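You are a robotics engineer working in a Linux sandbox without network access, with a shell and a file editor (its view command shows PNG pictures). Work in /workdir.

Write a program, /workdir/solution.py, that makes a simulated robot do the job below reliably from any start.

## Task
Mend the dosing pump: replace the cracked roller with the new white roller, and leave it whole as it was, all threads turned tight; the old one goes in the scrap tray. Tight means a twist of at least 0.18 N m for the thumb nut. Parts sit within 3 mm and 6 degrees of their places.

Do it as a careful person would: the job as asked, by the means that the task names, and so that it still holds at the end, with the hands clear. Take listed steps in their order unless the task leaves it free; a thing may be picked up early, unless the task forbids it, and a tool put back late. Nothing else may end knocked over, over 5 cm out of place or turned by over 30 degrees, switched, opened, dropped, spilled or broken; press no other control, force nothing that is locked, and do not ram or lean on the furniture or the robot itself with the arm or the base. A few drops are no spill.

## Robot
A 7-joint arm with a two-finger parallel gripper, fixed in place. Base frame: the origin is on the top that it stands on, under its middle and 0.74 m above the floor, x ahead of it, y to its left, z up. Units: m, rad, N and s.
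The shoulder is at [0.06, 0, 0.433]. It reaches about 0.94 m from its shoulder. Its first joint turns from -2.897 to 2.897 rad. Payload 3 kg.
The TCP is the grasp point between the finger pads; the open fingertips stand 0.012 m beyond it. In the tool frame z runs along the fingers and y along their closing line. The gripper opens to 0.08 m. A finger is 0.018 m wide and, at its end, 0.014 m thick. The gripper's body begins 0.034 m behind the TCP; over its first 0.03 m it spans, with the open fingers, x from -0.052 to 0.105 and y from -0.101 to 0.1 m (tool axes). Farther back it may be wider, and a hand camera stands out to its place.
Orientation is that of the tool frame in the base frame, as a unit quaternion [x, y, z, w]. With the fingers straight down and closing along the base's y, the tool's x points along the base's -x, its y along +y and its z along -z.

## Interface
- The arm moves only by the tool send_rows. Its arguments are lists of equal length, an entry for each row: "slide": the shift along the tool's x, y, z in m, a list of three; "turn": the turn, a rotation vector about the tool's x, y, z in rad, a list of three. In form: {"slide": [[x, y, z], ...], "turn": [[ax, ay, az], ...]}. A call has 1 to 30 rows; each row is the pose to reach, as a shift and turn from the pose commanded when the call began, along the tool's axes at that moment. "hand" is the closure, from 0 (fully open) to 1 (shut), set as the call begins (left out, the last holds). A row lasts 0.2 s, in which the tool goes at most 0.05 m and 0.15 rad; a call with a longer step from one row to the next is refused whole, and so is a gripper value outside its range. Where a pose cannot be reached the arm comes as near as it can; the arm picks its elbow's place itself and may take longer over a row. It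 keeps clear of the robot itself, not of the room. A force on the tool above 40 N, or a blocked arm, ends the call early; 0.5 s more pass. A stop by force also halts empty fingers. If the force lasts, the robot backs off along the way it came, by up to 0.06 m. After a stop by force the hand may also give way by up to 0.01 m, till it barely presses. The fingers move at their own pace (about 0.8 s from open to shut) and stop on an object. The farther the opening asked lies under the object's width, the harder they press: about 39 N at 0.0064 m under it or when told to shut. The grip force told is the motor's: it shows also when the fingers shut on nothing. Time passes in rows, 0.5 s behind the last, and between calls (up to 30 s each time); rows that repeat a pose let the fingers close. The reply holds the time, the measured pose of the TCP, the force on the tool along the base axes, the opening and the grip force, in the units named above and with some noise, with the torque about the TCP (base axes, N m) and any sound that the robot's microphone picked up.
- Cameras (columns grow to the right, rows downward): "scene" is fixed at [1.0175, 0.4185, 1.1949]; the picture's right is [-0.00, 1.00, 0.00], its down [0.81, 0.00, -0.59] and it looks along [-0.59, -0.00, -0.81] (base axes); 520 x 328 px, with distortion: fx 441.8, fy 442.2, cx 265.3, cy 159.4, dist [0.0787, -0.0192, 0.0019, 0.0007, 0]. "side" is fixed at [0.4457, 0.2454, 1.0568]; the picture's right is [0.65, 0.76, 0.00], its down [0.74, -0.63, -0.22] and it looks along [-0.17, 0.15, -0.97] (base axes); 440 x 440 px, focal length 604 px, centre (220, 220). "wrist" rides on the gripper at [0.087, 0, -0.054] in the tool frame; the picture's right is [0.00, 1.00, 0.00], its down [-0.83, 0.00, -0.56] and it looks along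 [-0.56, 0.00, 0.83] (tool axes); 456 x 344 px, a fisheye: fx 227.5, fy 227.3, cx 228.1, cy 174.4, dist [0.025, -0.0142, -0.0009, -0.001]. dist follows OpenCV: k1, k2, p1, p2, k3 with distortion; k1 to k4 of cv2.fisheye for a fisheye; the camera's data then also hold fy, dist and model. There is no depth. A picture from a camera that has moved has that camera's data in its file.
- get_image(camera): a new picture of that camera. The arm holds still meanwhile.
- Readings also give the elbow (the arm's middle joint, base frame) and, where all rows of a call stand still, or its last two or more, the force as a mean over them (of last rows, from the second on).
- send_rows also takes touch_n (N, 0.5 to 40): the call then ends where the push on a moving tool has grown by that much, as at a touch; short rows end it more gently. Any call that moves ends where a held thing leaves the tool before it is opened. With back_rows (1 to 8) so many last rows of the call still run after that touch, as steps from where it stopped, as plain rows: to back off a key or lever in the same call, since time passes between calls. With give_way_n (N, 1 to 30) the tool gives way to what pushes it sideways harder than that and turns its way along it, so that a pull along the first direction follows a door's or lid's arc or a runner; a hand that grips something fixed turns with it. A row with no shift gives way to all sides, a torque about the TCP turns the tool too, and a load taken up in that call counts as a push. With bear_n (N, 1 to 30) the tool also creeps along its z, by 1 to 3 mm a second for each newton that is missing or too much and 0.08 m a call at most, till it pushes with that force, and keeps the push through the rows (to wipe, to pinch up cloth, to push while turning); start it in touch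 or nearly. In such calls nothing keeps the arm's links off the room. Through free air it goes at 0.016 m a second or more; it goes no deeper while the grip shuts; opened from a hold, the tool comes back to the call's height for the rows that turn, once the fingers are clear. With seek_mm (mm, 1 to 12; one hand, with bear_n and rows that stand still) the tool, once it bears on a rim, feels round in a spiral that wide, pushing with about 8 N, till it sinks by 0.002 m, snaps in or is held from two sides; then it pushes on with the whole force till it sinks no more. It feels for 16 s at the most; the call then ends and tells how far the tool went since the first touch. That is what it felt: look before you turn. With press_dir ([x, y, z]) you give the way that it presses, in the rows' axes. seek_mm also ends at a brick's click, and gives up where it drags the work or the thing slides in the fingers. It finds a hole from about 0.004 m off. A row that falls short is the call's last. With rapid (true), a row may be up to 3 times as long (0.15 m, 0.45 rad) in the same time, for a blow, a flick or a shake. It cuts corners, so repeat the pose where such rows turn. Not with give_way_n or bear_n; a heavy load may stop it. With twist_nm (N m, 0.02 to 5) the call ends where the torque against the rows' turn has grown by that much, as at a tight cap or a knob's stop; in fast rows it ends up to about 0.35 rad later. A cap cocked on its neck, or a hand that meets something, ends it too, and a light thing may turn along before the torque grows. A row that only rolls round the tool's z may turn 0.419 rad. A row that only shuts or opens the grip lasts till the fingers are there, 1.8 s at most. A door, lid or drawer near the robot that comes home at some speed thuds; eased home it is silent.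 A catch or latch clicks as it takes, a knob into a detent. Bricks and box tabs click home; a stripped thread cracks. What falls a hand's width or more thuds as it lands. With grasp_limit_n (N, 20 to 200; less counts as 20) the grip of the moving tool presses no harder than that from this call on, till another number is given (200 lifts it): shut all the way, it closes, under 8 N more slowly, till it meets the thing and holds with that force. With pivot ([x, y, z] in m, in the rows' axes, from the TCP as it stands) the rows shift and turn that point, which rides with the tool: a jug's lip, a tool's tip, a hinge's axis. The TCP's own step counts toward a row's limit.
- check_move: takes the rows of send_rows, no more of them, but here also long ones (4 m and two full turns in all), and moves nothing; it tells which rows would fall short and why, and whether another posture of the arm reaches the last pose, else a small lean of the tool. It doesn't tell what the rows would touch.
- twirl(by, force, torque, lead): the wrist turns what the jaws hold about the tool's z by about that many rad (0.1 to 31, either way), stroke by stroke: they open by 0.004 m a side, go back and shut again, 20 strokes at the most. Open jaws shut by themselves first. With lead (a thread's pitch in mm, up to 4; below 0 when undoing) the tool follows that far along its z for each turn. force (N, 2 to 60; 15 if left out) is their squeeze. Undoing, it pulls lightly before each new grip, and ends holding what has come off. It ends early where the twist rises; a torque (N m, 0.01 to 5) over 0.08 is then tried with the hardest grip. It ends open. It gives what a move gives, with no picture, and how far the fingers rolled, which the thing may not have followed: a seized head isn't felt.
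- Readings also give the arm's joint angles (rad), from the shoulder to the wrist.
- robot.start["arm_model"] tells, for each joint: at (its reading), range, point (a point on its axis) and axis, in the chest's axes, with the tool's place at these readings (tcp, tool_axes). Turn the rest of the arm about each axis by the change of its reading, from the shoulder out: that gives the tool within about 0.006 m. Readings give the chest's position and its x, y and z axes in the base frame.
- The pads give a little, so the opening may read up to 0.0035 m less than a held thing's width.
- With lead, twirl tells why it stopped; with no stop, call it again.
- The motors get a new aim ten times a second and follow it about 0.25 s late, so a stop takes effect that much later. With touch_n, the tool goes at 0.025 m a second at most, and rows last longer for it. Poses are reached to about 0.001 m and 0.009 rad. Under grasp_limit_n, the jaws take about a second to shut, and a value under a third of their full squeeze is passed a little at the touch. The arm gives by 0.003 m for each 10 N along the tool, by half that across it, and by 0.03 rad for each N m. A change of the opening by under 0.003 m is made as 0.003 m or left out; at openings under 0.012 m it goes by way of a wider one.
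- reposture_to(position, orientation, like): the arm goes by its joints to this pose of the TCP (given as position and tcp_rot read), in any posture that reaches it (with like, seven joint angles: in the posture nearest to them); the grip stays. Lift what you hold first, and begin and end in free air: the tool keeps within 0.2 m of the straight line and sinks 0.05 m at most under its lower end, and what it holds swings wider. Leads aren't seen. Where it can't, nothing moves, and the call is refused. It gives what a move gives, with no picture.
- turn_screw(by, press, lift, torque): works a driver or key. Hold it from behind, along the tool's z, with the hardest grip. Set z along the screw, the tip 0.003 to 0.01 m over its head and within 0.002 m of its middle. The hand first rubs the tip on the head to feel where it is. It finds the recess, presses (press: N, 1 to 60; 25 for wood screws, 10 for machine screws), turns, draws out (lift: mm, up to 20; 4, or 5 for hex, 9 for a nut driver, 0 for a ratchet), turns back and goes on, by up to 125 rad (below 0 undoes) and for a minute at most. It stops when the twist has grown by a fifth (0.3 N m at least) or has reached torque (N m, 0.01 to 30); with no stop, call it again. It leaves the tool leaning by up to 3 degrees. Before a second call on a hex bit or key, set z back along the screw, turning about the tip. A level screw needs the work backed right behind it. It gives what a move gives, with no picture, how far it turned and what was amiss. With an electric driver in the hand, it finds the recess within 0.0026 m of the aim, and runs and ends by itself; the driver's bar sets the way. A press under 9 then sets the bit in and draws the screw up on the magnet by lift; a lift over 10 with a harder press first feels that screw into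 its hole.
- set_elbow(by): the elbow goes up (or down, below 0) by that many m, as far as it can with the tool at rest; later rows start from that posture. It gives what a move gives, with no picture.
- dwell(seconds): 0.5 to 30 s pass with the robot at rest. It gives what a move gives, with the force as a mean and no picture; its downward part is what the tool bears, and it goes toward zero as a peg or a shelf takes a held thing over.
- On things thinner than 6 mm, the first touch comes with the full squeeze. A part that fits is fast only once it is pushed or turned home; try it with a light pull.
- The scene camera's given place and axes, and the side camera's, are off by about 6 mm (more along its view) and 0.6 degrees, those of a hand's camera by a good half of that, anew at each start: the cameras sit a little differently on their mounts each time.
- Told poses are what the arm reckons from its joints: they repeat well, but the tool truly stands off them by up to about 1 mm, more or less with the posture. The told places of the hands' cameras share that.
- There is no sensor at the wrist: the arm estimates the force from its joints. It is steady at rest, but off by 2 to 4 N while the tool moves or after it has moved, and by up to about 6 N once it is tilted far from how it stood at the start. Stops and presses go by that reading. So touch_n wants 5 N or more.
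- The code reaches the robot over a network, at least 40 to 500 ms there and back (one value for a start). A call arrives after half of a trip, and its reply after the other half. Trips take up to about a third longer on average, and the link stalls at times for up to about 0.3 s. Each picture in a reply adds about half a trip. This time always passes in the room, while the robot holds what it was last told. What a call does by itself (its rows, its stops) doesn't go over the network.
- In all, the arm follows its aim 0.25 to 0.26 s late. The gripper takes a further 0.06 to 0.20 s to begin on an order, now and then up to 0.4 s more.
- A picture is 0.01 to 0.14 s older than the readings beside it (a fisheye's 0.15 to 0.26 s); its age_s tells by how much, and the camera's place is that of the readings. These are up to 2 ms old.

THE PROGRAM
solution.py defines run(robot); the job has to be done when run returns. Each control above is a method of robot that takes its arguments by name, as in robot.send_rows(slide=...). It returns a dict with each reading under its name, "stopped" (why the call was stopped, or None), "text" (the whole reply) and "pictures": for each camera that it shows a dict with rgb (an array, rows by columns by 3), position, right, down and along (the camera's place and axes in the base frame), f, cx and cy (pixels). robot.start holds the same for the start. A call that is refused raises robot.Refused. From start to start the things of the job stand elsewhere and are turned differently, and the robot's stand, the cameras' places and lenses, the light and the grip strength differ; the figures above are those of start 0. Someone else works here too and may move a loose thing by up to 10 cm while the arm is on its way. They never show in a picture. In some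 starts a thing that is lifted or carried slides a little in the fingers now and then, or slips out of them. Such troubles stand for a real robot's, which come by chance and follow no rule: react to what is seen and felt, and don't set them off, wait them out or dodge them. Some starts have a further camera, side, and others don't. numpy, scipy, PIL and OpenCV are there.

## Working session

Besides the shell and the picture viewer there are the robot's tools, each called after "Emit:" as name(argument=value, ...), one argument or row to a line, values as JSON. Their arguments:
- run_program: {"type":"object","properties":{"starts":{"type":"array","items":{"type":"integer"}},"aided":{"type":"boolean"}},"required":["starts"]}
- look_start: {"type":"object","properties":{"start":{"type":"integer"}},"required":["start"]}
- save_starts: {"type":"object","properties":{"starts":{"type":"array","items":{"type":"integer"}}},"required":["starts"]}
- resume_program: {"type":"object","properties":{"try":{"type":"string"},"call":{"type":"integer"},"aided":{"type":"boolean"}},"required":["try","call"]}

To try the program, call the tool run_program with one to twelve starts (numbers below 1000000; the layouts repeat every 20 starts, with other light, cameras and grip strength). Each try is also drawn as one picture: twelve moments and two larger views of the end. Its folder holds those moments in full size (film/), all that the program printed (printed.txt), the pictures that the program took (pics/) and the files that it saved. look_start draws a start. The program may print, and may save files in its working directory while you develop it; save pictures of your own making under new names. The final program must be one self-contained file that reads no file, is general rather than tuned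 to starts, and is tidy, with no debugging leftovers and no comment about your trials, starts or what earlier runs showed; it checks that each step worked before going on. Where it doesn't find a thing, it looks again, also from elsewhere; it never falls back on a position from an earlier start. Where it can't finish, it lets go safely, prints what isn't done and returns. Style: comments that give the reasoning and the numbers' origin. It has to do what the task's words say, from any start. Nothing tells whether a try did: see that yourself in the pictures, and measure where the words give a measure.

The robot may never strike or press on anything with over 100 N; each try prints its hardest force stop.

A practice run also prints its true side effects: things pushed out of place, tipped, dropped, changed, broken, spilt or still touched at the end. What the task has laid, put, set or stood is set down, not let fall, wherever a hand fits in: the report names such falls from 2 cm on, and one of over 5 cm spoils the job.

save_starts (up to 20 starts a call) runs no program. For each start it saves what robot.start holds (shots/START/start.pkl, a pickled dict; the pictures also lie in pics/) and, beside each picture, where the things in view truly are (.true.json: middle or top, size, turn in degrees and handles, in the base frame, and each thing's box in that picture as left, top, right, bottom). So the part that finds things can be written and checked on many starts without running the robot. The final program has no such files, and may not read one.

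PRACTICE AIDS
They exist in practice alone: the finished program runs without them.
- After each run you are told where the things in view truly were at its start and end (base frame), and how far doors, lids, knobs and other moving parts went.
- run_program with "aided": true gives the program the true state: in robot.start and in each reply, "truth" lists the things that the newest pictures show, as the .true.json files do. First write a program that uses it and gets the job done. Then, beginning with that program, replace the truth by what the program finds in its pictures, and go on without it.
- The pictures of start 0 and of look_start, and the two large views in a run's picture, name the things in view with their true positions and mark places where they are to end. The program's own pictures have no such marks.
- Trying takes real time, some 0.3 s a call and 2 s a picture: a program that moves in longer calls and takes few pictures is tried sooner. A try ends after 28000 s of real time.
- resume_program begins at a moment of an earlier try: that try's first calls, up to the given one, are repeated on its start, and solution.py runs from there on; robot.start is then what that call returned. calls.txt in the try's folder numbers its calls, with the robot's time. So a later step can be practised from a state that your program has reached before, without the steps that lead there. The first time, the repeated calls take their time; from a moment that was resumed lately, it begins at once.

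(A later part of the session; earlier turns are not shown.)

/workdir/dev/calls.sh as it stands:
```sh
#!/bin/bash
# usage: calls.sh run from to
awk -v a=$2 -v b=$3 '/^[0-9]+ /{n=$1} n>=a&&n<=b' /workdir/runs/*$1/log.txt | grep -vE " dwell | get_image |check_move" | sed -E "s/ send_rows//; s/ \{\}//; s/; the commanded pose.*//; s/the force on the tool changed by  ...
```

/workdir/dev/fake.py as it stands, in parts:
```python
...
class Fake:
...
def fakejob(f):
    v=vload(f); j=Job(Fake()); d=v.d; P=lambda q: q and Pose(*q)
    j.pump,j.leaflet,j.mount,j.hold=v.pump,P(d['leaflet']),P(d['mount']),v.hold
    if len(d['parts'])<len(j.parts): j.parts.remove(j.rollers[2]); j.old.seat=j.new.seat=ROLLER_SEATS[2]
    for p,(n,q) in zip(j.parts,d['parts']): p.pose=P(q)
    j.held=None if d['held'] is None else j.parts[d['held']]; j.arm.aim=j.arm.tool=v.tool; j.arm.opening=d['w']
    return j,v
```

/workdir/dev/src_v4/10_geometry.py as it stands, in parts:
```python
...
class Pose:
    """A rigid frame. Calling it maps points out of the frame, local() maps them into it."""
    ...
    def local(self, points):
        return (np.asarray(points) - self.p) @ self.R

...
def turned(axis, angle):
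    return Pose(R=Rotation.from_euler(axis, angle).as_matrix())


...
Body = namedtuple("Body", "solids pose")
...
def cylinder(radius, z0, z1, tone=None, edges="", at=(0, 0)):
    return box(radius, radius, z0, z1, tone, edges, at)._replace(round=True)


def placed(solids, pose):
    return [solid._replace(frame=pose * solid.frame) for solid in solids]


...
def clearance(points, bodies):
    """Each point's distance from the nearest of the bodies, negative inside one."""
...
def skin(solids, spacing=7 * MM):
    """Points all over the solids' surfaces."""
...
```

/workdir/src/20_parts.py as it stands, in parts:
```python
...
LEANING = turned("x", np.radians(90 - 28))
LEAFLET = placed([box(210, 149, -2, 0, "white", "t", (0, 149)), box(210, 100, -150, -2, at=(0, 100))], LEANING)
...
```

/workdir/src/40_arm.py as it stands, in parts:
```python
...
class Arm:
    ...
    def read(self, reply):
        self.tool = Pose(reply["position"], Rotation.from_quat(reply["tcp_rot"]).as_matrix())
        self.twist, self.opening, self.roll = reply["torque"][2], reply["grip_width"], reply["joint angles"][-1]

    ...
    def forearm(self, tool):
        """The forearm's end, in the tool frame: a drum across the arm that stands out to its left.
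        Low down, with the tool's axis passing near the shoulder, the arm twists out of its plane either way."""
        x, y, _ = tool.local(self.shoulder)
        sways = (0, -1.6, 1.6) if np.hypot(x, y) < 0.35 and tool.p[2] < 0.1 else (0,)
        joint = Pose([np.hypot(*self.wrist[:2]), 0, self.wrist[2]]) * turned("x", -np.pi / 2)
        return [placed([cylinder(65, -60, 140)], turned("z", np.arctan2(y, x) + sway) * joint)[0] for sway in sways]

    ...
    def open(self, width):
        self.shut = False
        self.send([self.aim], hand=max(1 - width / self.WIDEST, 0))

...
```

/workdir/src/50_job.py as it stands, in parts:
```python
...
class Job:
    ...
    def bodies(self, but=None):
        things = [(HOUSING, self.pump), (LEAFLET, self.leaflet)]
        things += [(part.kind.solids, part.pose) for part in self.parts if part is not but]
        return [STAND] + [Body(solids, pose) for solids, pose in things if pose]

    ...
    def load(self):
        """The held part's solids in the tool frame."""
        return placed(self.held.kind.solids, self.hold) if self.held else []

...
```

Emit:
run_program(
  starts=[1000,1006,1008,1010,1012,1013,1015,1017,1039,1047,1054,1071],
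  aided=false,
)

```text
start 1000: the program ran to its end; ended at 1111 s after 520 calls; force stops 0; side effects: none; picture: runs/039_start1000/film.png
truly, at the start (base frame, m): white roller middle [0.156, 0.438, 0.073], turned 45.0 degrees; white roller middle [0.167, 0.398, 0.073], turned 45.0 degrees; white roller middle [0.24, 0.587, 0.013], turned 134.0 degrees; roller spider middle [0.169, 0.425, 0.095], turned 45.0 degrees; pump cover middle [0.173, 0.421, 0.098], turned 45.0 degrees; thumb nut middle [0.127, 0.374, 0.119], turned 45.0 degrees; thumb nut middle [0.22, 0.467, 0.119], turned 45.0 degrees; cracked roller middle [0.196, 0.427, 0.073], turned 45.0 degrees; scrap tray top [0.427, 0.557, 0.004], turned -102.0 degrees; pump leaflet middle [-0.027, 0.507, 0.133], turned 43.0 degrees
truly, at the end (base frame, m): white roller middle [0.156, 0.438, 0.073], turned 45.0 degrees; white roller middle [0.167, 0.398, 0.073], turned 45.0 degrees; white roller middle [0.197, 0.427, 0.073], turned -162.0 degrees; roller spider middle [0.169, 0.425, 0.095], turned 44.0 degrees; pump cover middle [0.174, 0.421, 0.098], turned 45.0 degrees; thumb nut middle [0.127, 0.374, 0.119], turned -62.0 degrees; thumb nut middle [0.22, 0.467, 0.119], turned -47.0 degrees; cracked roller middle [0.426, 0.557, 0.017], turned -11.0 degrees; scrap tray top [0.427, 0.557, 0.004], turned -102.0 degrees; scrap tray middle [0.427, 0.557, 0.011], turned -102.0 degrees
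returned 520 calls, cpu 26 | The pump is mended.

start 1006: the program ran to its end; ended at 1075 s after 547 calls; force stops 0; side effects: none; picture: runs/039_start1006/film.png
truly, at the start (base frame, m): white roller middle [0.156, 0.438, 0.073], turned 45.0 degrees; white roller middle [0.167, 0.398, 0.073], turned 45.0 degrees; white roller middle [0.359, 0.416, 0.013], turned 175.0 degrees; roller spider middle [0.169, 0.425, 0.095], turned 45.0 degrees; pump cover middle [0.173, 0.421, 0.098], turned 45.0 degrees; thumb nut middle [0.127, 0.374, 0.119], turned 45.0 degrees; thumb nut middle [0.22, 0.467, 0.119], turned 45.0 degrees; cracked roller middle [0.197, 0.427, 0.073], turned 45.0 degrees; scrap tray top [0.351, 0.597, 0.004], turned -99.0 degrees; pump leaflet middle [-0.068, 0.595, 0.133], turned 56.0 degrees
truly, at the end (base frame, m): white roller middle [0.156, 0.438, 0.073], turned 45.0 degrees; white roller middle [0.167, 0.398, 0.073], turned 45.0 degrees; white roller middle [0.197, 0.427, 0.073], turned -130.0 degrees; roller spider middle [0.169, 0.425, 0.095], turned 45.0 degrees; pump cover middle [0.173, 0.421, 0.098], turned 45.0 degrees; thumb nut middle [0.127, 0.374, 0.119], turned 106.0 degrees; thumb nut middle [0.22, 0.467, 0.119], turned -53.0 degrees; cracked roller middle [0.35, 0.596, 0.017], turned -9.0 degrees; scrap tray top [0.351, 0.597, 0.004], turned -99.0 degrees; scrap tray middle [0.351, 0.597, 0.011], turned -99.0 degrees; pump leaflet middle [-0.068, 0.595, 0.133], turned 56.0 degrees
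returned 547 calls, cpu 33 | screw the left thumb nut on tight: it isn't where it was. The pump is mended.

start 1008: the program ran to its end; ended at 998 s after 570 calls; force stops 0; side effects: none; picture: runs/039_start1008/film.png
truly, at the start (base frame, m): white roller middle [0.262, 0.473, 0.073], turned 45.0 degrees; white roller middle [0.273, 0.433, 0.073], turned 45.0 degrees; white roller middle [0.247, 0.556, 0.013], turned -83.0 degrees; roller spider middle [0.275, 0.46, 0.095], turned 45.0 degrees; pump cover middle [0.279, 0.456, 0.098], turned 45.0 degrees; thumb nut middle [0.233, 0.409, 0.119], turned 45.0 degrees; thumb nut middle [0.326, 0.503, 0.119], turned 45.0 degrees; cracked roller middle [0.303, 0.462, 0.073], turned 45.0 degrees; scrap tray top [0.5, 0.638, 0.004], turned 8.0 degrees; pump leaflet middle [0.047, 0.614, 0.133], turned 30.0 degrees
truly, at the end (base frame, m): white roller middle [0.262, 0.473, 0.073], turned 45.0 degrees; white roller middle [0.273, 0.433, 0.073], turned 45.0 degrees; white roller middle [0.302, 0.463, 0.073], turned -5.0 degrees; roller spider middle [0.275, 0.46, 0.095], turned 45.0 degrees; pump cover middle [0.28, 0.456, 0.098], turned 45.0 degrees; thumb nut middle [0.233, 0.409, 0.119], turned 121.0 degrees; thumb nut middle [0.326, 0.503, 0.119], turned -43.0 degrees; cracked roller middle [0.484, 0.636, 0.017], turned 63.0 degrees; scrap tray top [0.5, 0.638, 0.004], turned 8.0 degrees; scrap tray middle [0.5, 0.638, 0.011], turned 8.0 degrees
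returned 570 calls, cpu 33 | take the left thumb nut off: it slipped out of the fingers. The pump is mended.

start 1010: the program ran to its end; ended at 1018 s after 531 calls; force stops 0; side effects: none; picture: runs/039_start1010/film.png
truly, at the start (base frame, m): white roller middle [0.57, 0.149, 0.073], turned 0.0 degrees; white roller middle [0.549, 0.113, 0.073], turned 0.0 degrees; white roller middle [0.679, 0.044, 0.013], turned -12.0 degrees; roller spider middle [0.57, 0.131, 0.095], turned 0.0 degrees; pump cover middle [0.57, 0.125, 0.098], turned 0.0 degrees; thumb nut middle [0.504, 0.125, 0.119], turned 0.0 degrees; thumb nut middle [0.636, 0.125, 0.119], turned 0.0 degrees; cracked roller middle [0.591, 0.113, 0.073], turned 0.0 degrees; scrap tray top [0.672, -0.066, 0.004], turned -171.0 degrees
truly, at the end (base frame, m): white roller middle [0.57, 0.149, 0.073], turned 0.0 degrees; white roller middle [0.549, 0.113, 0.073], turned 0.0 degrees; white roller middle [0.591, 0.113, 0.073], turned 24.0 degrees; roller spider middle [0.57, 0.132, 0.095], turned 0.0 degrees; pump cover middle [0.571, 0.125, 0.098], turned 0.0 degrees; thumb nut middle [0.504, 0.125, 0.119], turned -106.0 degrees; thumb nut middle [0.636, 0.125, 0.119], turned -92.0 degrees; cracked roller middle [0.672, -0.066, 0.017], turned -54.0 degrees; scrap tray top [0.672, -0.066, 0.004], turned -171.0 degrees; scrap tray middle [0.672, -0.066, 0.011], turned -171.0 degrees
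returned 531 calls, cpu 26 | The pump is mended.

start 1012: the program ran to its end; ended at 900 s after 521 calls; force stops 0; side effects: none; picture: runs/039_start1012/film.png
truly, at the start (base frame, m): white roller middle [0.192, 0.473, 0.073], turned 45.0 degrees; white roller middle [0.202, 0.433, 0.073], turned 45.0 degrees; white roller middle [0.345, 0.537, 0.013], turned -139.0 degrees; roller spider middle [0.204, 0.46, 0.095], turned 45.0 degrees; pump cover middle [0.209, 0.456, 0.098], turned 45.0 degrees; thumb nut middle [0.162, 0.409, 0.119], turned 45.0 degrees; thumb nut middle [0.255, 0.503, 0.119], turned 45.0 degrees; cracked roller middle [0.232, 0.462, 0.073], turned 45.0 degrees; scrap tray top [0.439, 0.395, 0.004], turned 139.0 degrees; scrap tray middle [0.439, 0.395, 0.011], turned 139.0 degrees
truly, at the end (base frame, m): white roller middle [0.202, 0.433, 0.073], turned 45.0 degrees; white roller middle [0.232, 0.462, 0.073], turned -124.0 degrees; roller spider middle [0.204, 0.461, 0.095], turned 45.0 degrees; pump cover middle [0.209, 0.456, 0.098], turned 45.0 degrees; thumb nut middle [0.162, 0.409, 0.119], turned 133.0 degrees; thumb nut middle [0.255, 0.503, 0.119], turned -57.0 degrees; cracked roller middle [0.442, 0.392, 0.017], turned -59.0 degrees; scrap tray top [0.439, 0.395, 0.004], turned 139.0 degrees; scrap tray middle [0.439, 0.395, 0.011], turned 139.0 degrees
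returned 521 calls, cpu 26 | The pump is mended.

start 1013: the program ran to its end; ended at 909 s after 522 calls; force stops 0; side effects: none; picture: runs/039_start1013/film.png
truly, at the start (base frame, m): white roller middle [0.121, 0.473, 0.073], turned 45.0 degrees; white roller middle [0.132, 0.433, 0.073], turned 45.0 degrees; white roller middle [0.3, 0.588, 0.013], turned -67.0 degrees; roller spider middle [0.134, 0.46, 0.095], turned 45.0 degrees; pump cover middle [0.138, 0.456, 0.098], turned 45.0 degrees; thumb nut middle [0.091, 0.409, 0.119], turned 45.0 degrees; thumb nut middle [0.185, 0.503, 0.119], turned 45.0 degrees; cracked roller middle [0.161, 0.462, 0.073], turned 45.0 degrees; scrap tray top [0.32, 0.723, 0.004], turned 85.0 degrees; scrap tray middle [0.32, 0.723, 0.011], turned 85.0 degrees
truly, at the end (base frame, m): white roller middle [0.121, 0.473, 0.073], turned 45.0 degrees; white roller middle [0.132, 0.433, 0.073], turned 45.0 degrees; white roller middle [0.161, 0.463, 0.073], turned -13.0 degrees; roller spider middle [0.133, 0.46, 0.095], turned 45.0 degrees; pump cover middle [0.138, 0.457, 0.098], turned 45.0 degrees; thumb nut middle [0.091, 0.409, 0.119], turned 104.0 degrees; thumb nut middle [0.185, 0.503, 0.119], turned 133.0 degrees; cracked roller middle [0.32, 0.722, 0.017], turned -5.0 degrees; scrap tray top [0.32, 0.723, 0.004], turned 85.0 degrees; scrap tray middle [0.32, 0.723, 0.011], turned 85.0 degrees
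returned 522 calls, cpu 25 | The pump is mended.

start 1015: the program ran to its end; ended at 1006 s after 535 calls; force stops 0; side effects: none; picture: runs/039_start1015/film.png
truly, at the start (base frame, m): white roller middle [0.47, 0.299, 0.073], turned 0.0 degrees; white roller middle [0.449, 0.263, 0.073], turned 0.0 degrees; white roller middle [0.452, 0.359, 0.013], turned -8.0 degrees; roller spider middle [0.47, 0.281, 0.095], turned 0.0 degrees; pump cover middle [0.47, 0.275, 0.098], turned 0.0 degrees; thumb nut middle [0.404, 0.275, 0.119], turned 0.0 degrees; thumb nut middle [0.536, 0.275, 0.119], turned 0.0 degrees; cracked roller middle [0.491, 0.263, 0.073], turned 0.0 degrees; scrap tray top [0.522, 0.123, 0.004], turned 40.0 degrees; scrap tray middle [0.522, 0.123, 0.011], turned 40.0 degrees
truly, at the end (base frame, m): white roller middle [0.47, 0.299, 0.073], turned 0.0 degrees; white roller middle [0.449, 0.263, 0.073], turned 0.0 degrees; white roller middle [0.49, 0.263, 0.073], turned 55.0 degrees; roller spider middle [0.47, 0.282, 0.095], turned 0.0 degrees; pump cover middle [0.47, 0.275, 0.098], turned 0.0 degrees; thumb nut middle [0.404, 0.275, 0.119], turned 76.0 degrees; thumb nut middle [0.536, 0.275, 0.119], turned -1.0 degrees; cracked roller middle [0.521, 0.124, 0.017], turned -50.0 degrees; scrap tray top [0.522, 0.123, 0.004], turned 40.0 degrees; scrap tray middle [0.522, 0.123, 0.011], turned 40.0 degrees; pump leaflet middle [0.558, 0.492, 0.133], turned -3.0 degrees
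returned 535 calls, cpu 27 | The pump is mended.

start 1017: the program ran to its end; ended at 1048 s after 530 calls; force stops 0; side effects: none; picture: runs/039_start1017/film.png
truly, at the start (base frame, m): white roller middle [0.52, 0.299, 0.073], turned 0.0 degrees; white roller middle [0.499, 0.263, 0.073], turned 0.0 degrees; white roller middle [0.37, 0.254, 0.013], turned 73.0 degrees; roller spider middle [0.52, 0.281, 0.095], turned 0.0 degrees; pump cover middle [0.52, 0.275, 0.098], turned 0.0 degrees; thumb nut middle [0.454, 0.275, 0.119], turned 0.0 degrees; thumb nut middle [0.586, 0.275, 0.119], turned 0.0 degrees; cracked roller middle [0.541, 0.263, 0.073], turned 0.0 degrees; scrap tray top [0.67, 0.096, 0.004], turned -92.0 degrees; scrap tray middle [0.67, 0.096, 0.011], turned -92.0 degrees; pump leaflet middle [0.394, 0.479, 0.133], turned 9.0 degrees
truly, at the end (base frame, m): white roller middle [0.52, 0.299, 0.073], turned 0.0 degrees; white roller middle [0.499, 0.263, 0.073], turned 0.0 degrees; white roller middle [0.541, 0.263, 0.073], turned 172.0 degrees; roller spider middle [0.52, 0.282, 0.095], turned 0.0 degrees; pump cover middle [0.52, 0.275, 0.098], turned 0.0 degrees; thumb nut middle [0.454, 0.275, 0.119], turned 77.0 degrees; thumb nut middle [0.586, 0.275, 0.119], turned -91.0 degrees; cracked roller middle [0.67, 0.095, 0.017], turned -2.0 degrees; scrap tray top [0.67, 0.096, 0.004], turned -92.0 degrees; scrap tray middle [0.67, 0.096, 0.011], turned -92.0 degrees
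returned 530 calls, cpu 26 | The pump is mended.

start 1039: the program ran to its end; ended at 1002 s after 564 calls; force stops 0; side effects: none; picture: runs/039_start1039/film.png
truly, at the start (base frame, m): white roller middle [0.402, -0.191, 0.073], turned -45.0 degrees; white roller middle [0.362, -0.202, 0.073], turned -45.0 degrees; white roller middle [0.368, -0.073, 0.013], turned -116.0 degrees; roller spider middle [0.39, -0.204, 0.095], turned -45.0 degrees; pump cover middle [0.385, -0.208, 0.098], turned -45.0 degrees; thumb nut middle [0.339, -0.162, 0.119], turned -45.0 degrees; thumb nut middle [0.432, -0.255, 0.119], turned -45.0 degrees; cracked roller middle [0.392, -0.232, 0.073], turned -45.0 degrees; scrap tray top [0.525, -0.37, 0.004], turned 129.0 degrees; pump leaflet middle [0.545, -0.042, 0.133], turned -49.0 degrees; scrap tray middle [0.525, -0.37, 0.011], turned 129.0 degrees
truly, at the end (base frame, m): white roller middle [0.402, -0.191, 0.073], turned -45.0 degrees; white roller middle [0.362, -0.202, 0.073], turned -45.0 degrees; white roller middle [0.392, -0.232, 0.073], turned -81.0 degrees; roller spider middle [0.389, -0.204, 0.095], turned -44.0 degrees; pump cover middle [0.386, -0.208, 0.098], turned -45.0 degrees; thumb nut middle [0.339, -0.162, 0.119], turned 35.0 degrees; thumb nut middle [0.432, -0.255, 0.119], turned 37.0 degrees; cracked roller middle [0.525, -0.371, 0.017], turned -95.0 degrees; scrap tray top [0.525, -0.37, 0.004], turned 129.0 degrees; scrap tray middle [0.525, -0.37, 0.011], turned 129.0 degrees; pump leaflet middle [0.545, -0.042, 0.133], turned -50.0 degrees
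returned 564 calls, cpu 34 | put the new roller on: the arm was stopped on its way. The pump is mended.

start 1047: the program ran to its end; ended at 1067 s after 537 calls; force stops 0; side effects: none; picture: runs/039_start1047/film.png
truly, at the start (base frame, m): white roller middle [0.298, 0.508, 0.073], turned 45.0 degrees; white roller middle [0.308, 0.468, 0.073], turned 45.0 degrees; white roller middle [0.476, 0.548, 0.013], turned -166.0 degrees; roller spider middle [0.31, 0.496, 0.095], turned 45.0 degrees; pump cover middle [0.315, 0.491, 0.098], turned 45.0 degrees; thumb nut middle [0.268, 0.445, 0.119], turned 45.0 degrees; thumb nut middle [0.361, 0.538, 0.119], turned 45.0 degrees; cracked roller middle [0.338, 0.498, 0.073], turned 45.0 degrees; scrap tray top [0.509, 0.691, 0.004], turned -115.0 degrees
truly, at the end (base frame, m): white roller middle [0.298, 0.508, 0.073], turned 45.0 degrees; white roller middle [0.308, 0.468, 0.073], turned 45.0 degrees; white roller middle [0.338, 0.497, 0.073], turned -122.0 degrees; roller spider middle [0.31, 0.496, 0.095], turned 45.0 degrees; pump cover middle [0.315, 0.492, 0.098], turned 45.0 degrees; thumb nut middle [0.268, 0.445, 0.119], turned -66.0 degrees; thumb nut middle [0.361, 0.538, 0.119], turned -52.0 degrees; cracked roller middle [0.499, 0.668, 0.017], turned 92.0 degrees; scrap tray top [0.51, 0.691, 0.004], turned -115.0 degrees; scrap tray middle [0.51, 0.691, 0.011], turned -115.0 degrees; pump leaflet middle [0.138, 0.578, 0.133], turned 38.0 degrees
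returned 537 calls, cpu 25 | The pump is mended.

start 1054: the program ran to its end; ended at 1012 s after 534 calls; force stops 0; side effects: none; picture: runs/039_start1054/film.png
truly, at the start (base frame, m): white roller middle [0.227, 0.508, 0.073], turned 45.0 degrees; white roller middle [0.238, 0.468, 0.073], turned 45.0 degrees; white roller middle [0.203, 0.356, 0.013], turned 150.0 degrees; roller spider middle [0.24, 0.496, 0.095], turned 45.0 degrees; pump cover middle [0.244, 0.491, 0.098], turned 45.0 degrees; thumb nut middle [0.197, 0.445, 0.119], turned 45.0 degrees; thumb nut middle [0.291, 0.538, 0.119], turned 45.0 degrees; cracked roller middle [0.267, 0.498, 0.073], turned 45.0 degrees; scrap tray top [0.45, 0.655, 0.004], turned -64.0 degrees
truly, at the end (base frame, m): white roller middle [0.227, 0.508, 0.073], turned 45.0 degrees; white roller middle [0.238, 0.468, 0.073], turned 45.0 degrees; white roller middle [0.268, 0.498, 0.073], turned -129.0 degrees; roller spider middle [0.24, 0.496, 0.095], turned 45.0 degrees; pump cover middle [0.245, 0.492, 0.098], turned 45.0 degrees; thumb nut middle [0.197, 0.445, 0.119], turned -60.0 degrees; thumb nut middle [0.291, 0.538, 0.119], turned 128.0 degrees; cracked roller middle [0.45, 0.656, 0.017], turned 26.0 degrees; scrap tray top [0.45, 0.655, 0.004], turned -64.0 degrees; scrap tray middle [0.45, 0.655, 0.011], turned -64.0 degrees; pump leaflet middle [0.119, 0.689, 0.133], turned 38.0 degrees
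returned 534 calls, cpu 26 | The pump is mended.

start 1071: the program ran to its end; ended at 1008 s after 560 calls; force stops 1, the hardest at 40 N; side effects: none; picture: runs/039_start1071/film.png
truly, at the start (base frame, m): white roller middle [0.579, -0.227, 0.073], turned -45.0 degrees; white roller middle [0.539, -0.238, 0.073], turned -45.0 degrees; white roller middle [0.662, -0.322, 0.013], turned 91.0 degrees; roller spider middle [0.567, -0.239, 0.095], turned -45.0 degrees; pump cover middle [0.562, -0.244, 0.098], turned -45.0 degrees; thumb nut middle [0.516, -0.197, 0.119], turned -45.0 degrees; thumb nut middle [0.609, -0.29, 0.119], turned -45.0 degrees; cracked roller middle [0.568, -0.267, 0.073], turned -45.0 degrees; scrap tray top [0.767, -0.485, 0.004], turned -18.0 degrees
truly, at the end (base frame, m): white roller middle [0.579, -0.227, 0.073], turned -45.0 degrees; white roller middle [0.539, -0.238, 0.073], turned -45.0 degrees; white roller middle [0.569, -0.267, 0.073], turned 55.0 degrees; roller spider middle [0.567, -0.239, 0.095], turned -44.0 degrees; pump cover middle [0.563, -0.244, 0.098], turned -45.0 degrees; thumb nut middle [0.516, -0.197, 0.119], turned 30.0 degrees; thumb nut middle [0.609, -0.29, 0.119], turned 42.0 degrees; cracked roller middle [0.748, -0.454, 0.017], turned -2.0 degrees; scrap tray top [0.768, -0.483, 0.004], turned -19.0 degrees; scrap tray middle [0.768, -0.483, 0.011], turned -19.0 degrees; pump leaflet middle [0.765, -0.127, 0.133], turned -44.0 degrees
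returned 560 calls, cpu 31 | The pump is mended.
```

```bash
cd /workdir && grep -B4 -A3 "^While" runs/039_start1039/log.txt | cut -c1-420; echo; grep -B2 -A2 "passed its limit" runs/039_start1071/log.txt | cut -c1-330; ls runs/039_start1012/film; for d in runs/039_*; do echo -n "${d:14}: "; grep -E "twist|FOUND (right|left).*in the pump" $d/log.txt | grep -vE "^[0-9]" | sed -E 's/ +twist//; s/ +FOUND.*/|/' | tr '\n' ' '; echo; done; grep -n "in_seat.*get_image" runs/039_start1012/log.txt | cut -d' ' -f1 | tr '\n' ' '
```

```text
   FOUND new roller on the table
259 take>grip_for>choose>reaches check_move n=2 {}  every row is in reach
260 take>open send_rows n=1 {'hand': 0.613} t=468.6 p=[0.4037, -0.0367, 0.1603] j7=-1.494 F=[0.0, -2.5, -2.1] T=[0.44, -0.05, -0.01] w=0.0312 g=0.0 
261 take>travel>move send_rows n=10 {} t=471.6 p=[0.3736, -0.0666, 0.0483] j7=-1.545 F=[-0.7, -1.0, 2.1] T=[0.32, -0.15, -0.14] w=0.0312 g=0.0 the forearm leant on something, up to 14 N | stops so far: 1 | stopped in row 10: the arm was blocked; the commanded pose is now the measured one
While trying to put the new roller on: the arm was stopped on its way.
262 back_off send_rows n=7 {'touch_n': 20} t=473.6 p=[0.3788, -0.0609, 0.0788] j7=-1.442 F=[-1.7, -1.6, -0.9] T=[0.33, -0.26, -0.3] w=0.0312 g=0.1 stops so far: 1
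263 find>locate>look_down_on>travel>move send_rows n=10 {} t=476.3 p=[0.4031, -0.0369, 0.1602] j7=-1.496 F=[-1.1, -1.0, 0.8] T=[0.1, -0.1, -0.05] w=0.0312 g=0.0 stops so far: 1
264 find>locate>look_down_on>look dwell n=0 {'seconds': 0.6} t=477.5 p=[0.4031, -0.0369, 0.1601] j7=-1.496 F=[-1.2, -0.9, 0.7] T=[0.09, -0.11, -0.06] w=0.0312 g=0.0 stops so far: 1

296 install>slip_on>travel>move send_rows n=16 {} t=547.3 p=[0.568, -0.2669, 0.1284] j7=-1.817 F=[-0.7, 1.9, 1.2] T=[-0.14, 0.13, 0.04] w=0.0188 g=36.2 
297 install>slip_on>home_in send_rows n=5 {} t=549.0 p=[0.5682, -0.2674, 0.1282] j7=-1.817 F=[-0.5, 0.6, 0.4] T=[-0.02, 0.08, -0.02] w=0.0188 g=36.6 
298 install>slip_on>feel send_rows n=30 {'touch_n': 6} t=555.6 p=[0.5681, -0.2668, 0.0861] j7=-1.78 F=[-0.6, 0.7, 0.6] T=[-0.09, -0.04, -0.08] w=0.0188 g=35.2 stops so far: 1, the hardest at 40 N | stopped in row 30: the force on the tool passed its limit at 40 N (the readings are from after the stop); the commanded pose is now 
   slip_on True
299 install>let_go>open send_rows n=1 {'hand': 0.613} t=556.6 p=[0.5681, -0.2667, 0.0859] j7=-1.78 F=[-0.3, 0.6, 0.8] T=[-0.06, -0.05, -0.02] w=0.0308 g=0.1 stops so far: 1, the hardest at 40 N
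00_0s.png
01_42s.png
02_69s.png
03_111s.png
04_157s.png
05_224s.png
06_280s.png
07_391s.png
08_540s.png
09_705s.png
10_785s.png
11_900s.png
1000: | | |  0.31  0.40 |  0.28  0.24 
1006: | | |  0.11  0.29  0.33 |  0.38  0.44 
1008: | | |  0.45  0.44 |  0.15  0.07  0.35  0.39 
1010: | | |  0.28  0.31 |  0.33  0.11  0.11  0.39 
1012: | | |  0.19  0.23  0.33  0.61 |  0.49  0.53 
1013: | | |  0.30  0.34 |  0.34  0.45 
1015: | | |  0.34  0.48 |  0.16  0.00  0.39  0.45 
1017: | | |  0.35  0.44 |  0.14  0.02  0.39  0.42 
1039: | | |  0.22  0.31  0.49 |  0.34  0.06  0.29 
1047: | | |  0.28  0.22  0.49 |  0.24  0.27  0.14  -0.03  0.38 
1054: | | |  0.22  0.33  0.43 |  0.23  0.05  0.24  0.31 
1071: | | |  0.31  0.46 |  0.32  0.02  0.21  0.55 
41:34 121:110 201:186 224:206 255:231 303:271 333:294 367:320 396:343 508:444 
```

View /workdir/runs/039_start1012/film.png

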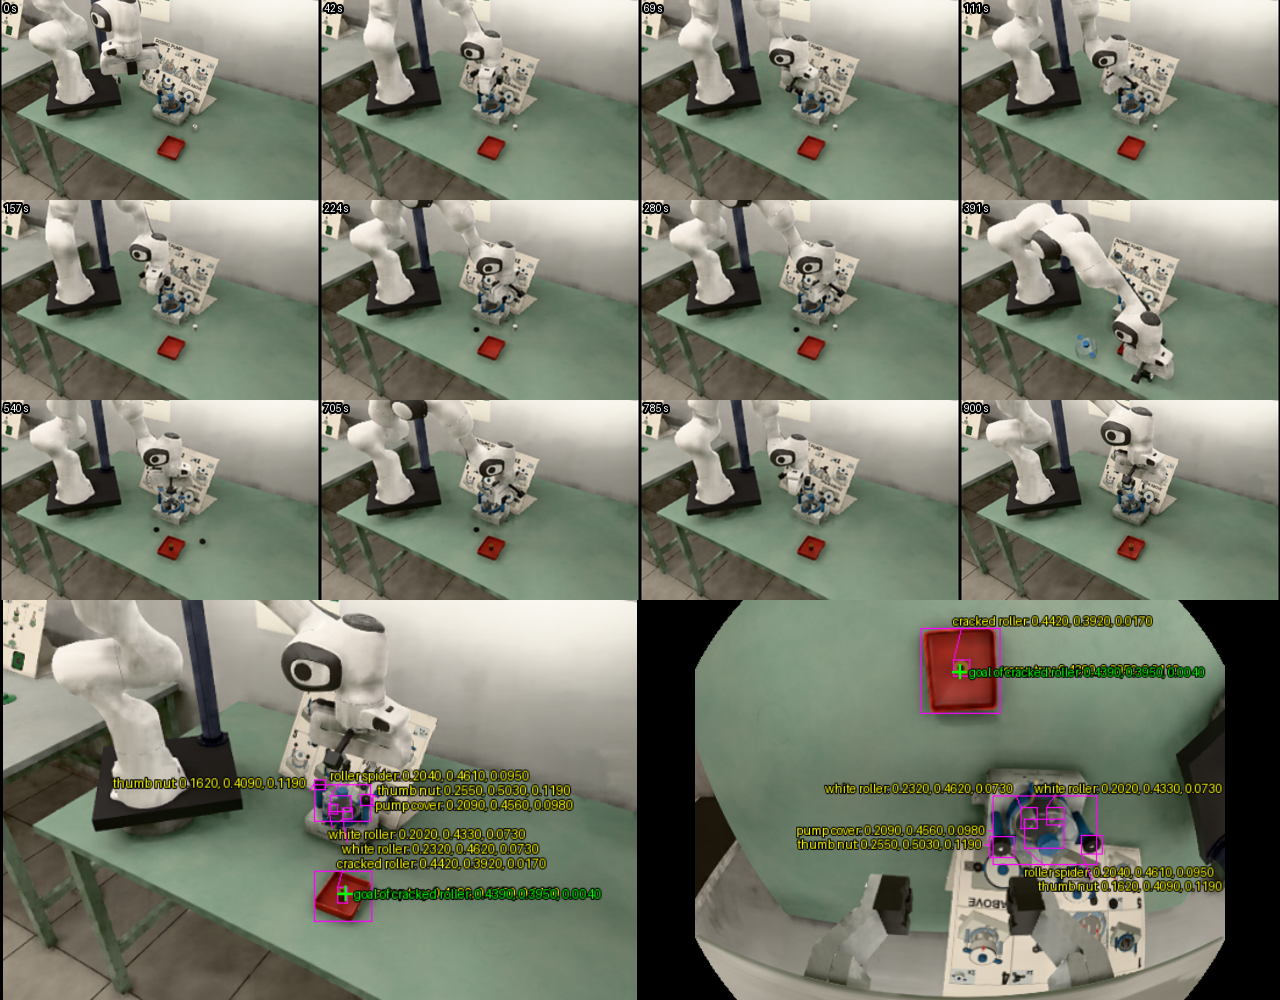

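```bash
cd /workdir && sh dev/calls.sh 039_start1012 512 521 150; sh dev/calls.sh 039_start1039 255 285 170; grep -l "leant on" runs/*/log.txt; grep -h "leant on" runs/*/log.txt | cut -c1-60 | head -20; ls runs/039_start1039/film; cat dev/fake.py; cat dev/t_j7.py | head -40
```

```text
512 fasten>tighten>twist>open n=1 {hand: 0.525} p=[0.1629,0.4093,0.1258] j7=-1.602 F=[0.2,-2.3,-2.9] T=[0.25,-0.13,-0.03] w=0.0379 g=0.1 
   twist 0.49
513 fasten>tighten>twist>grip n=1 {hand: 1.0,lim: 36} p=[0.1623,0.4098,0.1261] j7=-1.602 F=[-1.4,1.5,-2.1] T=[0.02,-0.11,-0.12] w=0.0259 g=37.1 
514 fasten>tighten>twist>screw n=1 p=[0.1623,0.4097,0.1261] j7=-1.513 F=[2.5,0.2,-1.6] T=[0.54,0.12,0.4] w=0.0259 g=37.4 
515 fasten>tighten>twist>open n=1 {hand: 0.525} p=[0.1621,0.4087,0.1264] j7=-1.494 F=[0.3,-2.0,-0.6] T=[0.3,-0.08,-0.13] w=0.0379 g=0.0 
   twist 0.53
516 fasten>tighten>let_go>open n=1 {hand: 0.525} p=[0.1622,0.4088,0.1263] j7=-1.494 F=[0.4,-1.8,-0.7] T=[0.31,-0.08,-0.15] w=0.0379 g=0.2 
517 fasten>tighten>let_go>move n=3 p=[0.1619,0.4085,0.1477] j7=-1.569 F=[-2.1,-2.7,-1.1] T=[0.39,-0.19,-0.05] w=0.0379 g=0.0 
518 find>in_tray>locate>look_down_on>travel>move n=18 p=[0.4052,0.4288,0.1597] j7=-1.063 F=[-0.8,-2.1,-0.8] T=[0.27,-0.04,-0.07] w=0.0379 g=0.1 
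   intray 0.049
   FOUND cracked roller in the tray
The pump is mended,both nuts are tight and the cracked roller is in the tray.
521 withdraw>move n=5 p=[0.4049,0.4289,0.3197] j7=-1.311 F=[-0.3,-1.1,-1.8] T=[-0.04,-0.03,-0.21] w=0.0379 g=0.1 
   intray 0.054
   FOUND cracked roller in the tray
256 find>locate>look_down_on>travel>move n=17 p=[0.4036,-0.0368,0.1603] j7=-1.494 F=[-0.1,-2.4,-2.1] T=[0.42,-0.07,-0.02] w=0.0312 g=0.0 
   FOUND new roller on the table
260 take>open n=1 {hand: 0.613} p=[0.4037,-0.0367,0.1603] j7=-1.494 F=[0.0,-2.5,-2.1] T=[0.44,-0.05,-0.01] w=0.0312 g=0.0 
261 take>travel>move n=10 p=[0.3736,-0.0666,0.0483] j7=-1.545 F=[-0.7,-1.0,2.1] T=[0.32,-0.15,-0.14] w=0.0312 g=0.0 the forearm leant on something,up to 14 N |  stopped i
While trying to put the new roller on: the arm was stopped on its way.
262 back_off n=7 {touch_n: 20} p=[0.3788,-0.0609,0.0788] j7=-1.442 F=[-1.7,-1.6,-0.9] T=[0.33,-0.26,-0.3] w=0.0312 g=0.1 
263 find>locate>look_down_on>travel>move n=10 p=[0.4031,-0.0369,0.1602] j7=-1.496 F=[-1.1,-1.0,0.8] T=[0.1,-0.1,-0.05] w=0.0312 g=0.0 
266 find>locate>examine>look_down_on>travel>move n=22 p=[0.3874,-0.0949,0.1104] j7=-3.377 F=[-0.6,-0.4,2.2] T=[0.14,-0.14,0.1] w=0.0312 g=0.1 
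269 find>locate>examine>look_down_on>travel>move n=21 p=[0.3741,-0.1024,0.0903] j7=-2.244 F=[0.8,-0.4,0.3] T=[0.11,0.06,-0.01] w=0.0312 g=0.2 
272 find>locate>examine>look_down_on>travel>move n=30 p=[0.3871,-0.0447,0.1216] j7=0.593 F=[0.0,-0.1,0.1] T=[0.18,-0.12,-0.18] w=0.0312 g=0.0 
273 find>locate>examine>look_down_on>travel>move n=1 p=[0.3871,-0.0445,0.1097] j7=0.518 F=[-1.3,0.5,1.5] T=[0.16,-0.14,0.05] w=0.0312 g=0.2 
   FOUND new roller on the table
277 take>open n=1 {hand: 0.613} p=[0.3869,-0.0446,0.1097] j7=0.518 F=[-1.2,0.3,1.6] T=[0.17,-0.14,0.06] w=0.0312 g=0.0 
278 take>travel>move n=30 p=[0.3736,-0.0665,0.1219] j7=-1.112 F=[0.8,0.1,0.6] T=[0.12,0.16,-0.1] w=0.0312 g=0.1 
279 take>travel>move n=4 p=[0.3736,-0.066,0.0485] j7=-1.196 F=[-1.4,-0.7,0.8] T=[0.15,-0.11,-0.2] w=0.0312 g=0.1 
   take [0.9,0.3]
   fill 1.00
282 take>home_in n=5 p=[0.3737,-0.0669,0.0478] j7=-1.199 F=[-0.7,-0.9,0.8] T=[0.22,-0.05,-0.08] w=0.0312 g=0.0 
283 take>home_in n=5 p=[0.3736,-0.0668,0.0479] j7=-1.196 F=[-0.8,-0.9,-0.4] T=[0.21,-0.01,-0.08] w=0.0312 g=0.0 
284 take>feel n=12 {touch_n: 8} p=[0.3692,-0.0702,0.0263] j7=-1.206 F=[0.4,0.1,1.4] T=[0.09,-0.06,-0.1] w=0.0312 g=0.2 
285 take>grip n=1 {hand: 1.0,lim: 36} p=[0.3693,-0.0702,0.0264] j7=-1.206 F=[0.3,0.4,1.7] T=[0.08,-0.06,-0.08] w=0.0187 g=34.1 
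runs/015_start31/log.txt
runs/022_start239/log.txt
runs/039_start1039/log.txt
252 scrap>set_down>travel>move send_rows n=13 {} t=406.0 p=[
253 back_off send_rows n=7 {'touch_n': 20} t=408.0 p=[0.7524
258 scrap>set_down>travel>move send_rows n=14 {} t=417.2 p=[
261 scrap>set_down>feel send_rows n=20 {'touch_n': 6} t=420.
262 back_off send_rows n=7 {'touch_n': 20} t=422.0 p=[0.7542
267 scrap>set_down>travel>move send_rows n=14 {} t=431.4 p=[
268 scrap>set_down>check_hold>look dwell n=0 {'seconds': 0.6
270 scrap>set_down>feel send_rows n=20 {'touch_n': 6} t=434.
271 back_off send_rows n=7 {'touch_n': 20} t=436.0 p=[0.7529
277 scrap>set_down>check_hold>look dwell n=0 {'seconds': 0.6
279 scrap>set_down>feel send_rows n=20 {'touch_n': 6} t=447.
280 back_off send_rows n=6 {'touch_n': 20} t=449.6 p=[0.7529
285 scrap>set_down>travel>move send_rows n=14 {} t=458.7 p=[
286 scrap>set_down>check_hold>look dwell n=0 {'seconds': 0.6
288 scrap>set_down>feel send_rows n=20 {'touch_n': 6} t=461.
289 back_off send_rows n=7 {'touch_n': 20} t=463.4 p=[0.7541
294 scrap>set_down>travel>move send_rows n=13 {} t=472.8 p=[
300 scrap>set_down>travel>move send_rows n=13 {} t=483.4 p=[
301 scrap>set_down>check_hold>look dwell n=0 {'seconds': 0.6
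303 scrap>set_down>feel send_rows n=20 {'touch_n': 6} t=486.
00_0s.png
01_39s.png
02_80s.png
03_124s.png
04_174s.png
05_247s.png
06_308s.png
07_426s.png
08_601s.png
09_740s.png
10_868s.png
11_1002s.png
exec(open('/workdir/dev/lib.py').read())
for f in sorted(glob.glob('/workdir/src/[45]*.py')): exec(compile(open(f).read(), f, 'exec'))
class Fake:
    start=load('/workdir/shots/0/start.pkl')
    def check_move(s,**k): return {}
def fakejob(f):
    v=vload(f); j=Job(Fake()); d=v.d; P=lambda q: q and Pose(*q)
    j.pump,j.leaflet,j.mount,j.hold=v.pump,P(d['leaflet']),P(d['mount']),v.hold
    if len(d['parts'])<len(j.parts): j.parts.remove(j.rollers[2]); j.old.seat=j.new.seat=ROLLER_SEATS[2]
    for p,(n,q) in zip(j.parts,d['parts']): p.pose=P(q)
    j.held=None if d['held'] is None else j.parts[d['held']]; j.arm.aim=j.arm.tool=v.tool; j.arm.opening=d['w']
    return j,v
exec(open('/workdir/dev/fake.py').read())
import re
arm=Arm(Fake()); R=[]
for d in sorted(glob.glob('runs/01[5-8]*')+glob.glob('runs/02*')):
    if '016_start34' in d or '017_start34' in d: continue
    J={int(l.split()[0]):float(re.search(r'j7=(\S+)',l).group(1)) for l in open(d+'/log.txt') if 'j7=' in l}
    for f in sorted(glob.glob(d+'/v*.pkl')):
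        p=load(f); t=Pose(p['tcp'],p['R']); n=int(f[-8:-4]); x,y,_=t.local(arm.shoulder)
        R.append((abs(arm.polar(t.p)),t.p[2],wrapped(J[n-1]+np.arctan2(y,x)),np.hypot(*t.R[:2,2])))
R=np.array(R)
for z0,z1 in ((0,.1),(.1,.2),(.2,.5)):
    print('z',z0,' | '.join('%.2f: n%d %s'%(r,m.sum(),np.percentile(R[m,2],[0,50,100])) for r in (.25,.3,.35,.4,.45,.5,.6) for m in [(R[:,0]>=r)&(R[:,0]<r+(.05 if r<.5 else .1))&(R[:,1]>=z0)&(R[:,1]<z1)] if m.any()))
j,v=fakejob('runs/022_start239/v0278.pkl'); j.new.pose=j.sighting(v,NEW_ROLLER,j.new.pose); t=j.grip_for(j.new); x,y,_=t.local(arm.shoulder)
print(t.p,t.R[:,2],-np.arctan2(y,x),j.room(t,.031,j.new),j.leaflet.local(t.p),j.leaflet.local(arm.shoulder))
```

```bash
cd /workdir && cat > solution.py <<'E'
def run(robot):
    print(robot.start['joint angles'], robot.start['elbow'])
    r = robot.dwell(seconds=0.5)
    print(r['text'])
E
python - <<'E'
import pickle,numpy as np
np.set_printoptions(precision=3,suppress=True)
m=pickle.load(open('/workdir/shots/0/start.pkl','rb'))['arm_model']
for k,v in m.items(): print(k,np.array(v).tolist() if k!='point' else np.array(v))
E
```

```text
at [0.35413, -0.25831, 0.03438, 2.49146, 0.01134, 0.90844, 0.38031]
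range [[-2.86234, 2.86234], [-1.72788, 1.72788], [-2.86234, 2.86234], [0.10472, 3.03687], [-2.86234, 2.86234], [-0.57596, 3.12414], [-3.64774, 2.07694]]
point [[ 0.06   0.     0.   ]
 [ 0.06   0.     0.   ]
 [-0.016 -0.028  0.306]
 [ 0.058  0.002  0.327]
 [ 0.386  0.134  0.155]
 [ 0.386  0.134  0.155]
 [ 0.468  0.167  0.048]]
axis [[0.0, 0.0, 1.0], [-0.3468, 0.938, 0.0], [-0.2396, -0.0886, 0.9668], [-0.3777, 0.9259, -0.0088], [0.732, 0.2928, -0.6151], [-0.3713, 0.9285, 0.0001], [-0.0003, 0.0, -1.0]]
slides [False, False, False, False, False, False, False]
tcp [0.4676, 0.1671, -0.0516]
tool_axes [[-1.0, -0.0001, 0.0003], [-0.0001, 1.0, 0.0], [-0.0003, 0.0, -1.0]]
```

Emit:
resume_program(
  try="039_start1039",
  call=261,
  aided=true,
)

```text
start 1039: the program ran to its end; ended at 473 s after 1 calls; force stops 0; side effects: none; picture: runs/040_start1039/film.png
truly, at the start (base frame, m): white roller middle [0.402, -0.191, 0.073], turned -45.0 degrees; white roller middle [0.362, -0.202, 0.073], turned -45.0 degrees; white roller middle [0.368, -0.073, 0.013], turned -116.0 degrees; roller spider middle [0.39, -0.204, 0.095], turned -45.0 degrees; pump cover middle [0.385, -0.208, 0.098], turned -45.0 degrees; thumb nut middle [0.339, -0.162, 0.119], turned -45.0 degrees; thumb nut middle [0.432, -0.255, 0.119], turned -45.0 degrees; cracked roller middle [0.392, -0.232, 0.073], turned -45.0 degrees; scrap tray top [0.525, -0.37, 0.004], turned 129.0 degrees; pump leaflet middle [0.545, -0.042, 0.133], turned -49.0 degrees; scrap tray middle [0.525, -0.37, 0.011], turned 129.0 degrees
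truly, at the end (base frame, m): white roller middle [0.402, -0.191, 0.073], turned -45.0 degrees; white roller middle [0.362, -0.202, 0.073], turned -45.0 degrees; white roller middle [0.368, -0.073, 0.013], turned -116.0 degrees; roller spider middle [0.205, -0.445, 0.009], turned -45.0 degrees; pump cover middle [0.386, -0.519, 0.029], turned -72.0 degrees; thumb nut middle [0.371, -0.364, 0.008], turned -43.0 degrees; thumb nut middle [0.301, -0.407, 0.008], turned -45.0 degrees; cracked roller middle [0.525, -0.371, 0.017], turned -95.0 degrees; scrap tray top [0.525, -0.37, 0.004], turned 129.0 degrees; pump leaflet middle [0.545, -0.042, 0.133], turned -50.0 degrees; scrap tray middle [0.525, -0.37, 0.011], turned 129.0 degrees
[0.62, 0.696, -0.428, 2.63, 1.004, 0.169, -1.545] [0.2919, 0.123, 0.627]
t: 472.7
position: [0.3738, -0.0663, 0.0489]
tcp_rot: [-0.378, 0.917, -0.048, -0.12]
ft_force: [-0.4, -0.7, 2.1]
mean force: [-0.49, -0.74, 1.98]
torque: [0.31, -0.12, -0.14]
grip_width: 0.0312
grasp_force: 0.1
joint angles: [0.618, 0.696, -0.428, 2.63, 1.004, 0.169, -1.545]
elbow: [0.2919, 0.123, 0.627]
chest position: [0.0001, -0.0002, 0.4329]
chest axes: [[1.0, 0.0, 0.0], [0.0, 1.0, 0.0], [0.0, 0.0, 1.0]]
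stops so far: 1
```

```bash
cd /workdir && python -c "
from PIL import Image
im=Image.open('runs/040_start1039/film.png'); print(im.size); im.crop((0,im.size[1]-400,1280,im.size[1])).save('v/m.png')"; cat > dev/t_fk.py <<'E'
exec(open('/workdir/dev/fake.py').read())
m=Fake.start['arm_model']
def fk(q):
    T=Pose(Fake.start['chest position']); out=[]
    for at,p,a,x in zip(m['at'],m['point'],m['axis'],q):
        out.append((T(p),T.R@np.array(a))); T=T*Pose(p)*Pose(R=Rotation.from_rotvec(np.array(a)*(x-at)).as_matrix())*Pose(-np.array(p))
    return out,T(m['tcp'])
if __name__=='__main__':
    j,v=fakejob('runs/039_start1039/v0258.pkl')
    o,t=fk([0.62, 0.696, -0.428, 2.63, 1.004, 0.169, -1.545]); print(t)
    for p,a in o: print(p,a,clearance(p[None],[Body(LEAFLET,j.leaflet)]))
    p,a=o[5]
    for s in (-.06,0,.06,.1,.14): print(s,clearance((p+s*a)[None],[Body(LEAFLET,j.leaflet)]))
    tool=Pose([0.3738, -0.0663, 0.0489],Rotation.from_quat([-0.378, 0.917, -0.048, -0.12]).as_matrix())
    x,y,_=tool.local(j.arm.shoulder); w=tool.local(p); print(np.hypot(x,y),np.arctan2(y,x),np.arctan2(w[1],w[0]))
    for s in j.arm.forearm(tool): print(clearance(tool(skin([s],.014)),j.bodies()).min())
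    joint = Pose([np.hypot(*j.arm.wrist[:2]), 0, j.arm.wrist[2]]) * turned("x", -np.pi / 2)
    print([(round(sw,1),int(1000*clearance(tool(skin(placed([cylinder(65, -60, 140)], turned("z", np.arctan2(y, x) + sw) * joint),.014)),j.bodies()).min())) for sw in np.arange(-2,2.1,.4)])
    print(j.leaflet.p,np.degrees(j.leaflet.yaw),j.leaflet(LEANING([0,.149,0])))
E
python dev/t_fk.py
```

```text
(1280, 1000)
[ 0.37 -0.07  0.05]
[ 0.06 -0.    0.43] [0. 0. 1.] [0.44]
[ 0.06 -0.    0.43] [-0.58  0.81  0.  ] [0.44]
[0.22 0.12 0.68] [0.52 0.37 0.77] [0.47]
[0.29 0.12 0.63] [-0.27  0.93 -0.27] [0.4]
[0.35 0.03 0.25] [-0.06 -0.29 -0.95] [0.12]
[0.35 0.03 0.25] [ 0.67  0.7  -0.26] [0.12]
[ 0.39 -0.05  0.15] [-0.18 -0.18 -0.97] [0.09]
-0.06 [0.18]
0 [0.12]
0.06 [0.07]
0.1 [0.03]
0.14 [0.01]
0.38010310041439455 0.7865039543887405 1.5417444069004704
0.04129771386660206
[(np.float64(-2.0), 60), (np.float64(-1.6), 81), (np.float64(-1.2), 93), (np.float64(-0.8), 92), (np.float64(-0.4), 93), (np.float64(-0.0), 41), (np.float64(0.4), 0), (np.float64(0.8), -16), (np.float64(1.2), -15), (np.float64(1.6), -14), (np.float64(2.0), -13)]
[ 0.47 -0.1   0.  ] -49.550568979043334 [ 0.53 -0.06  0.13]
```

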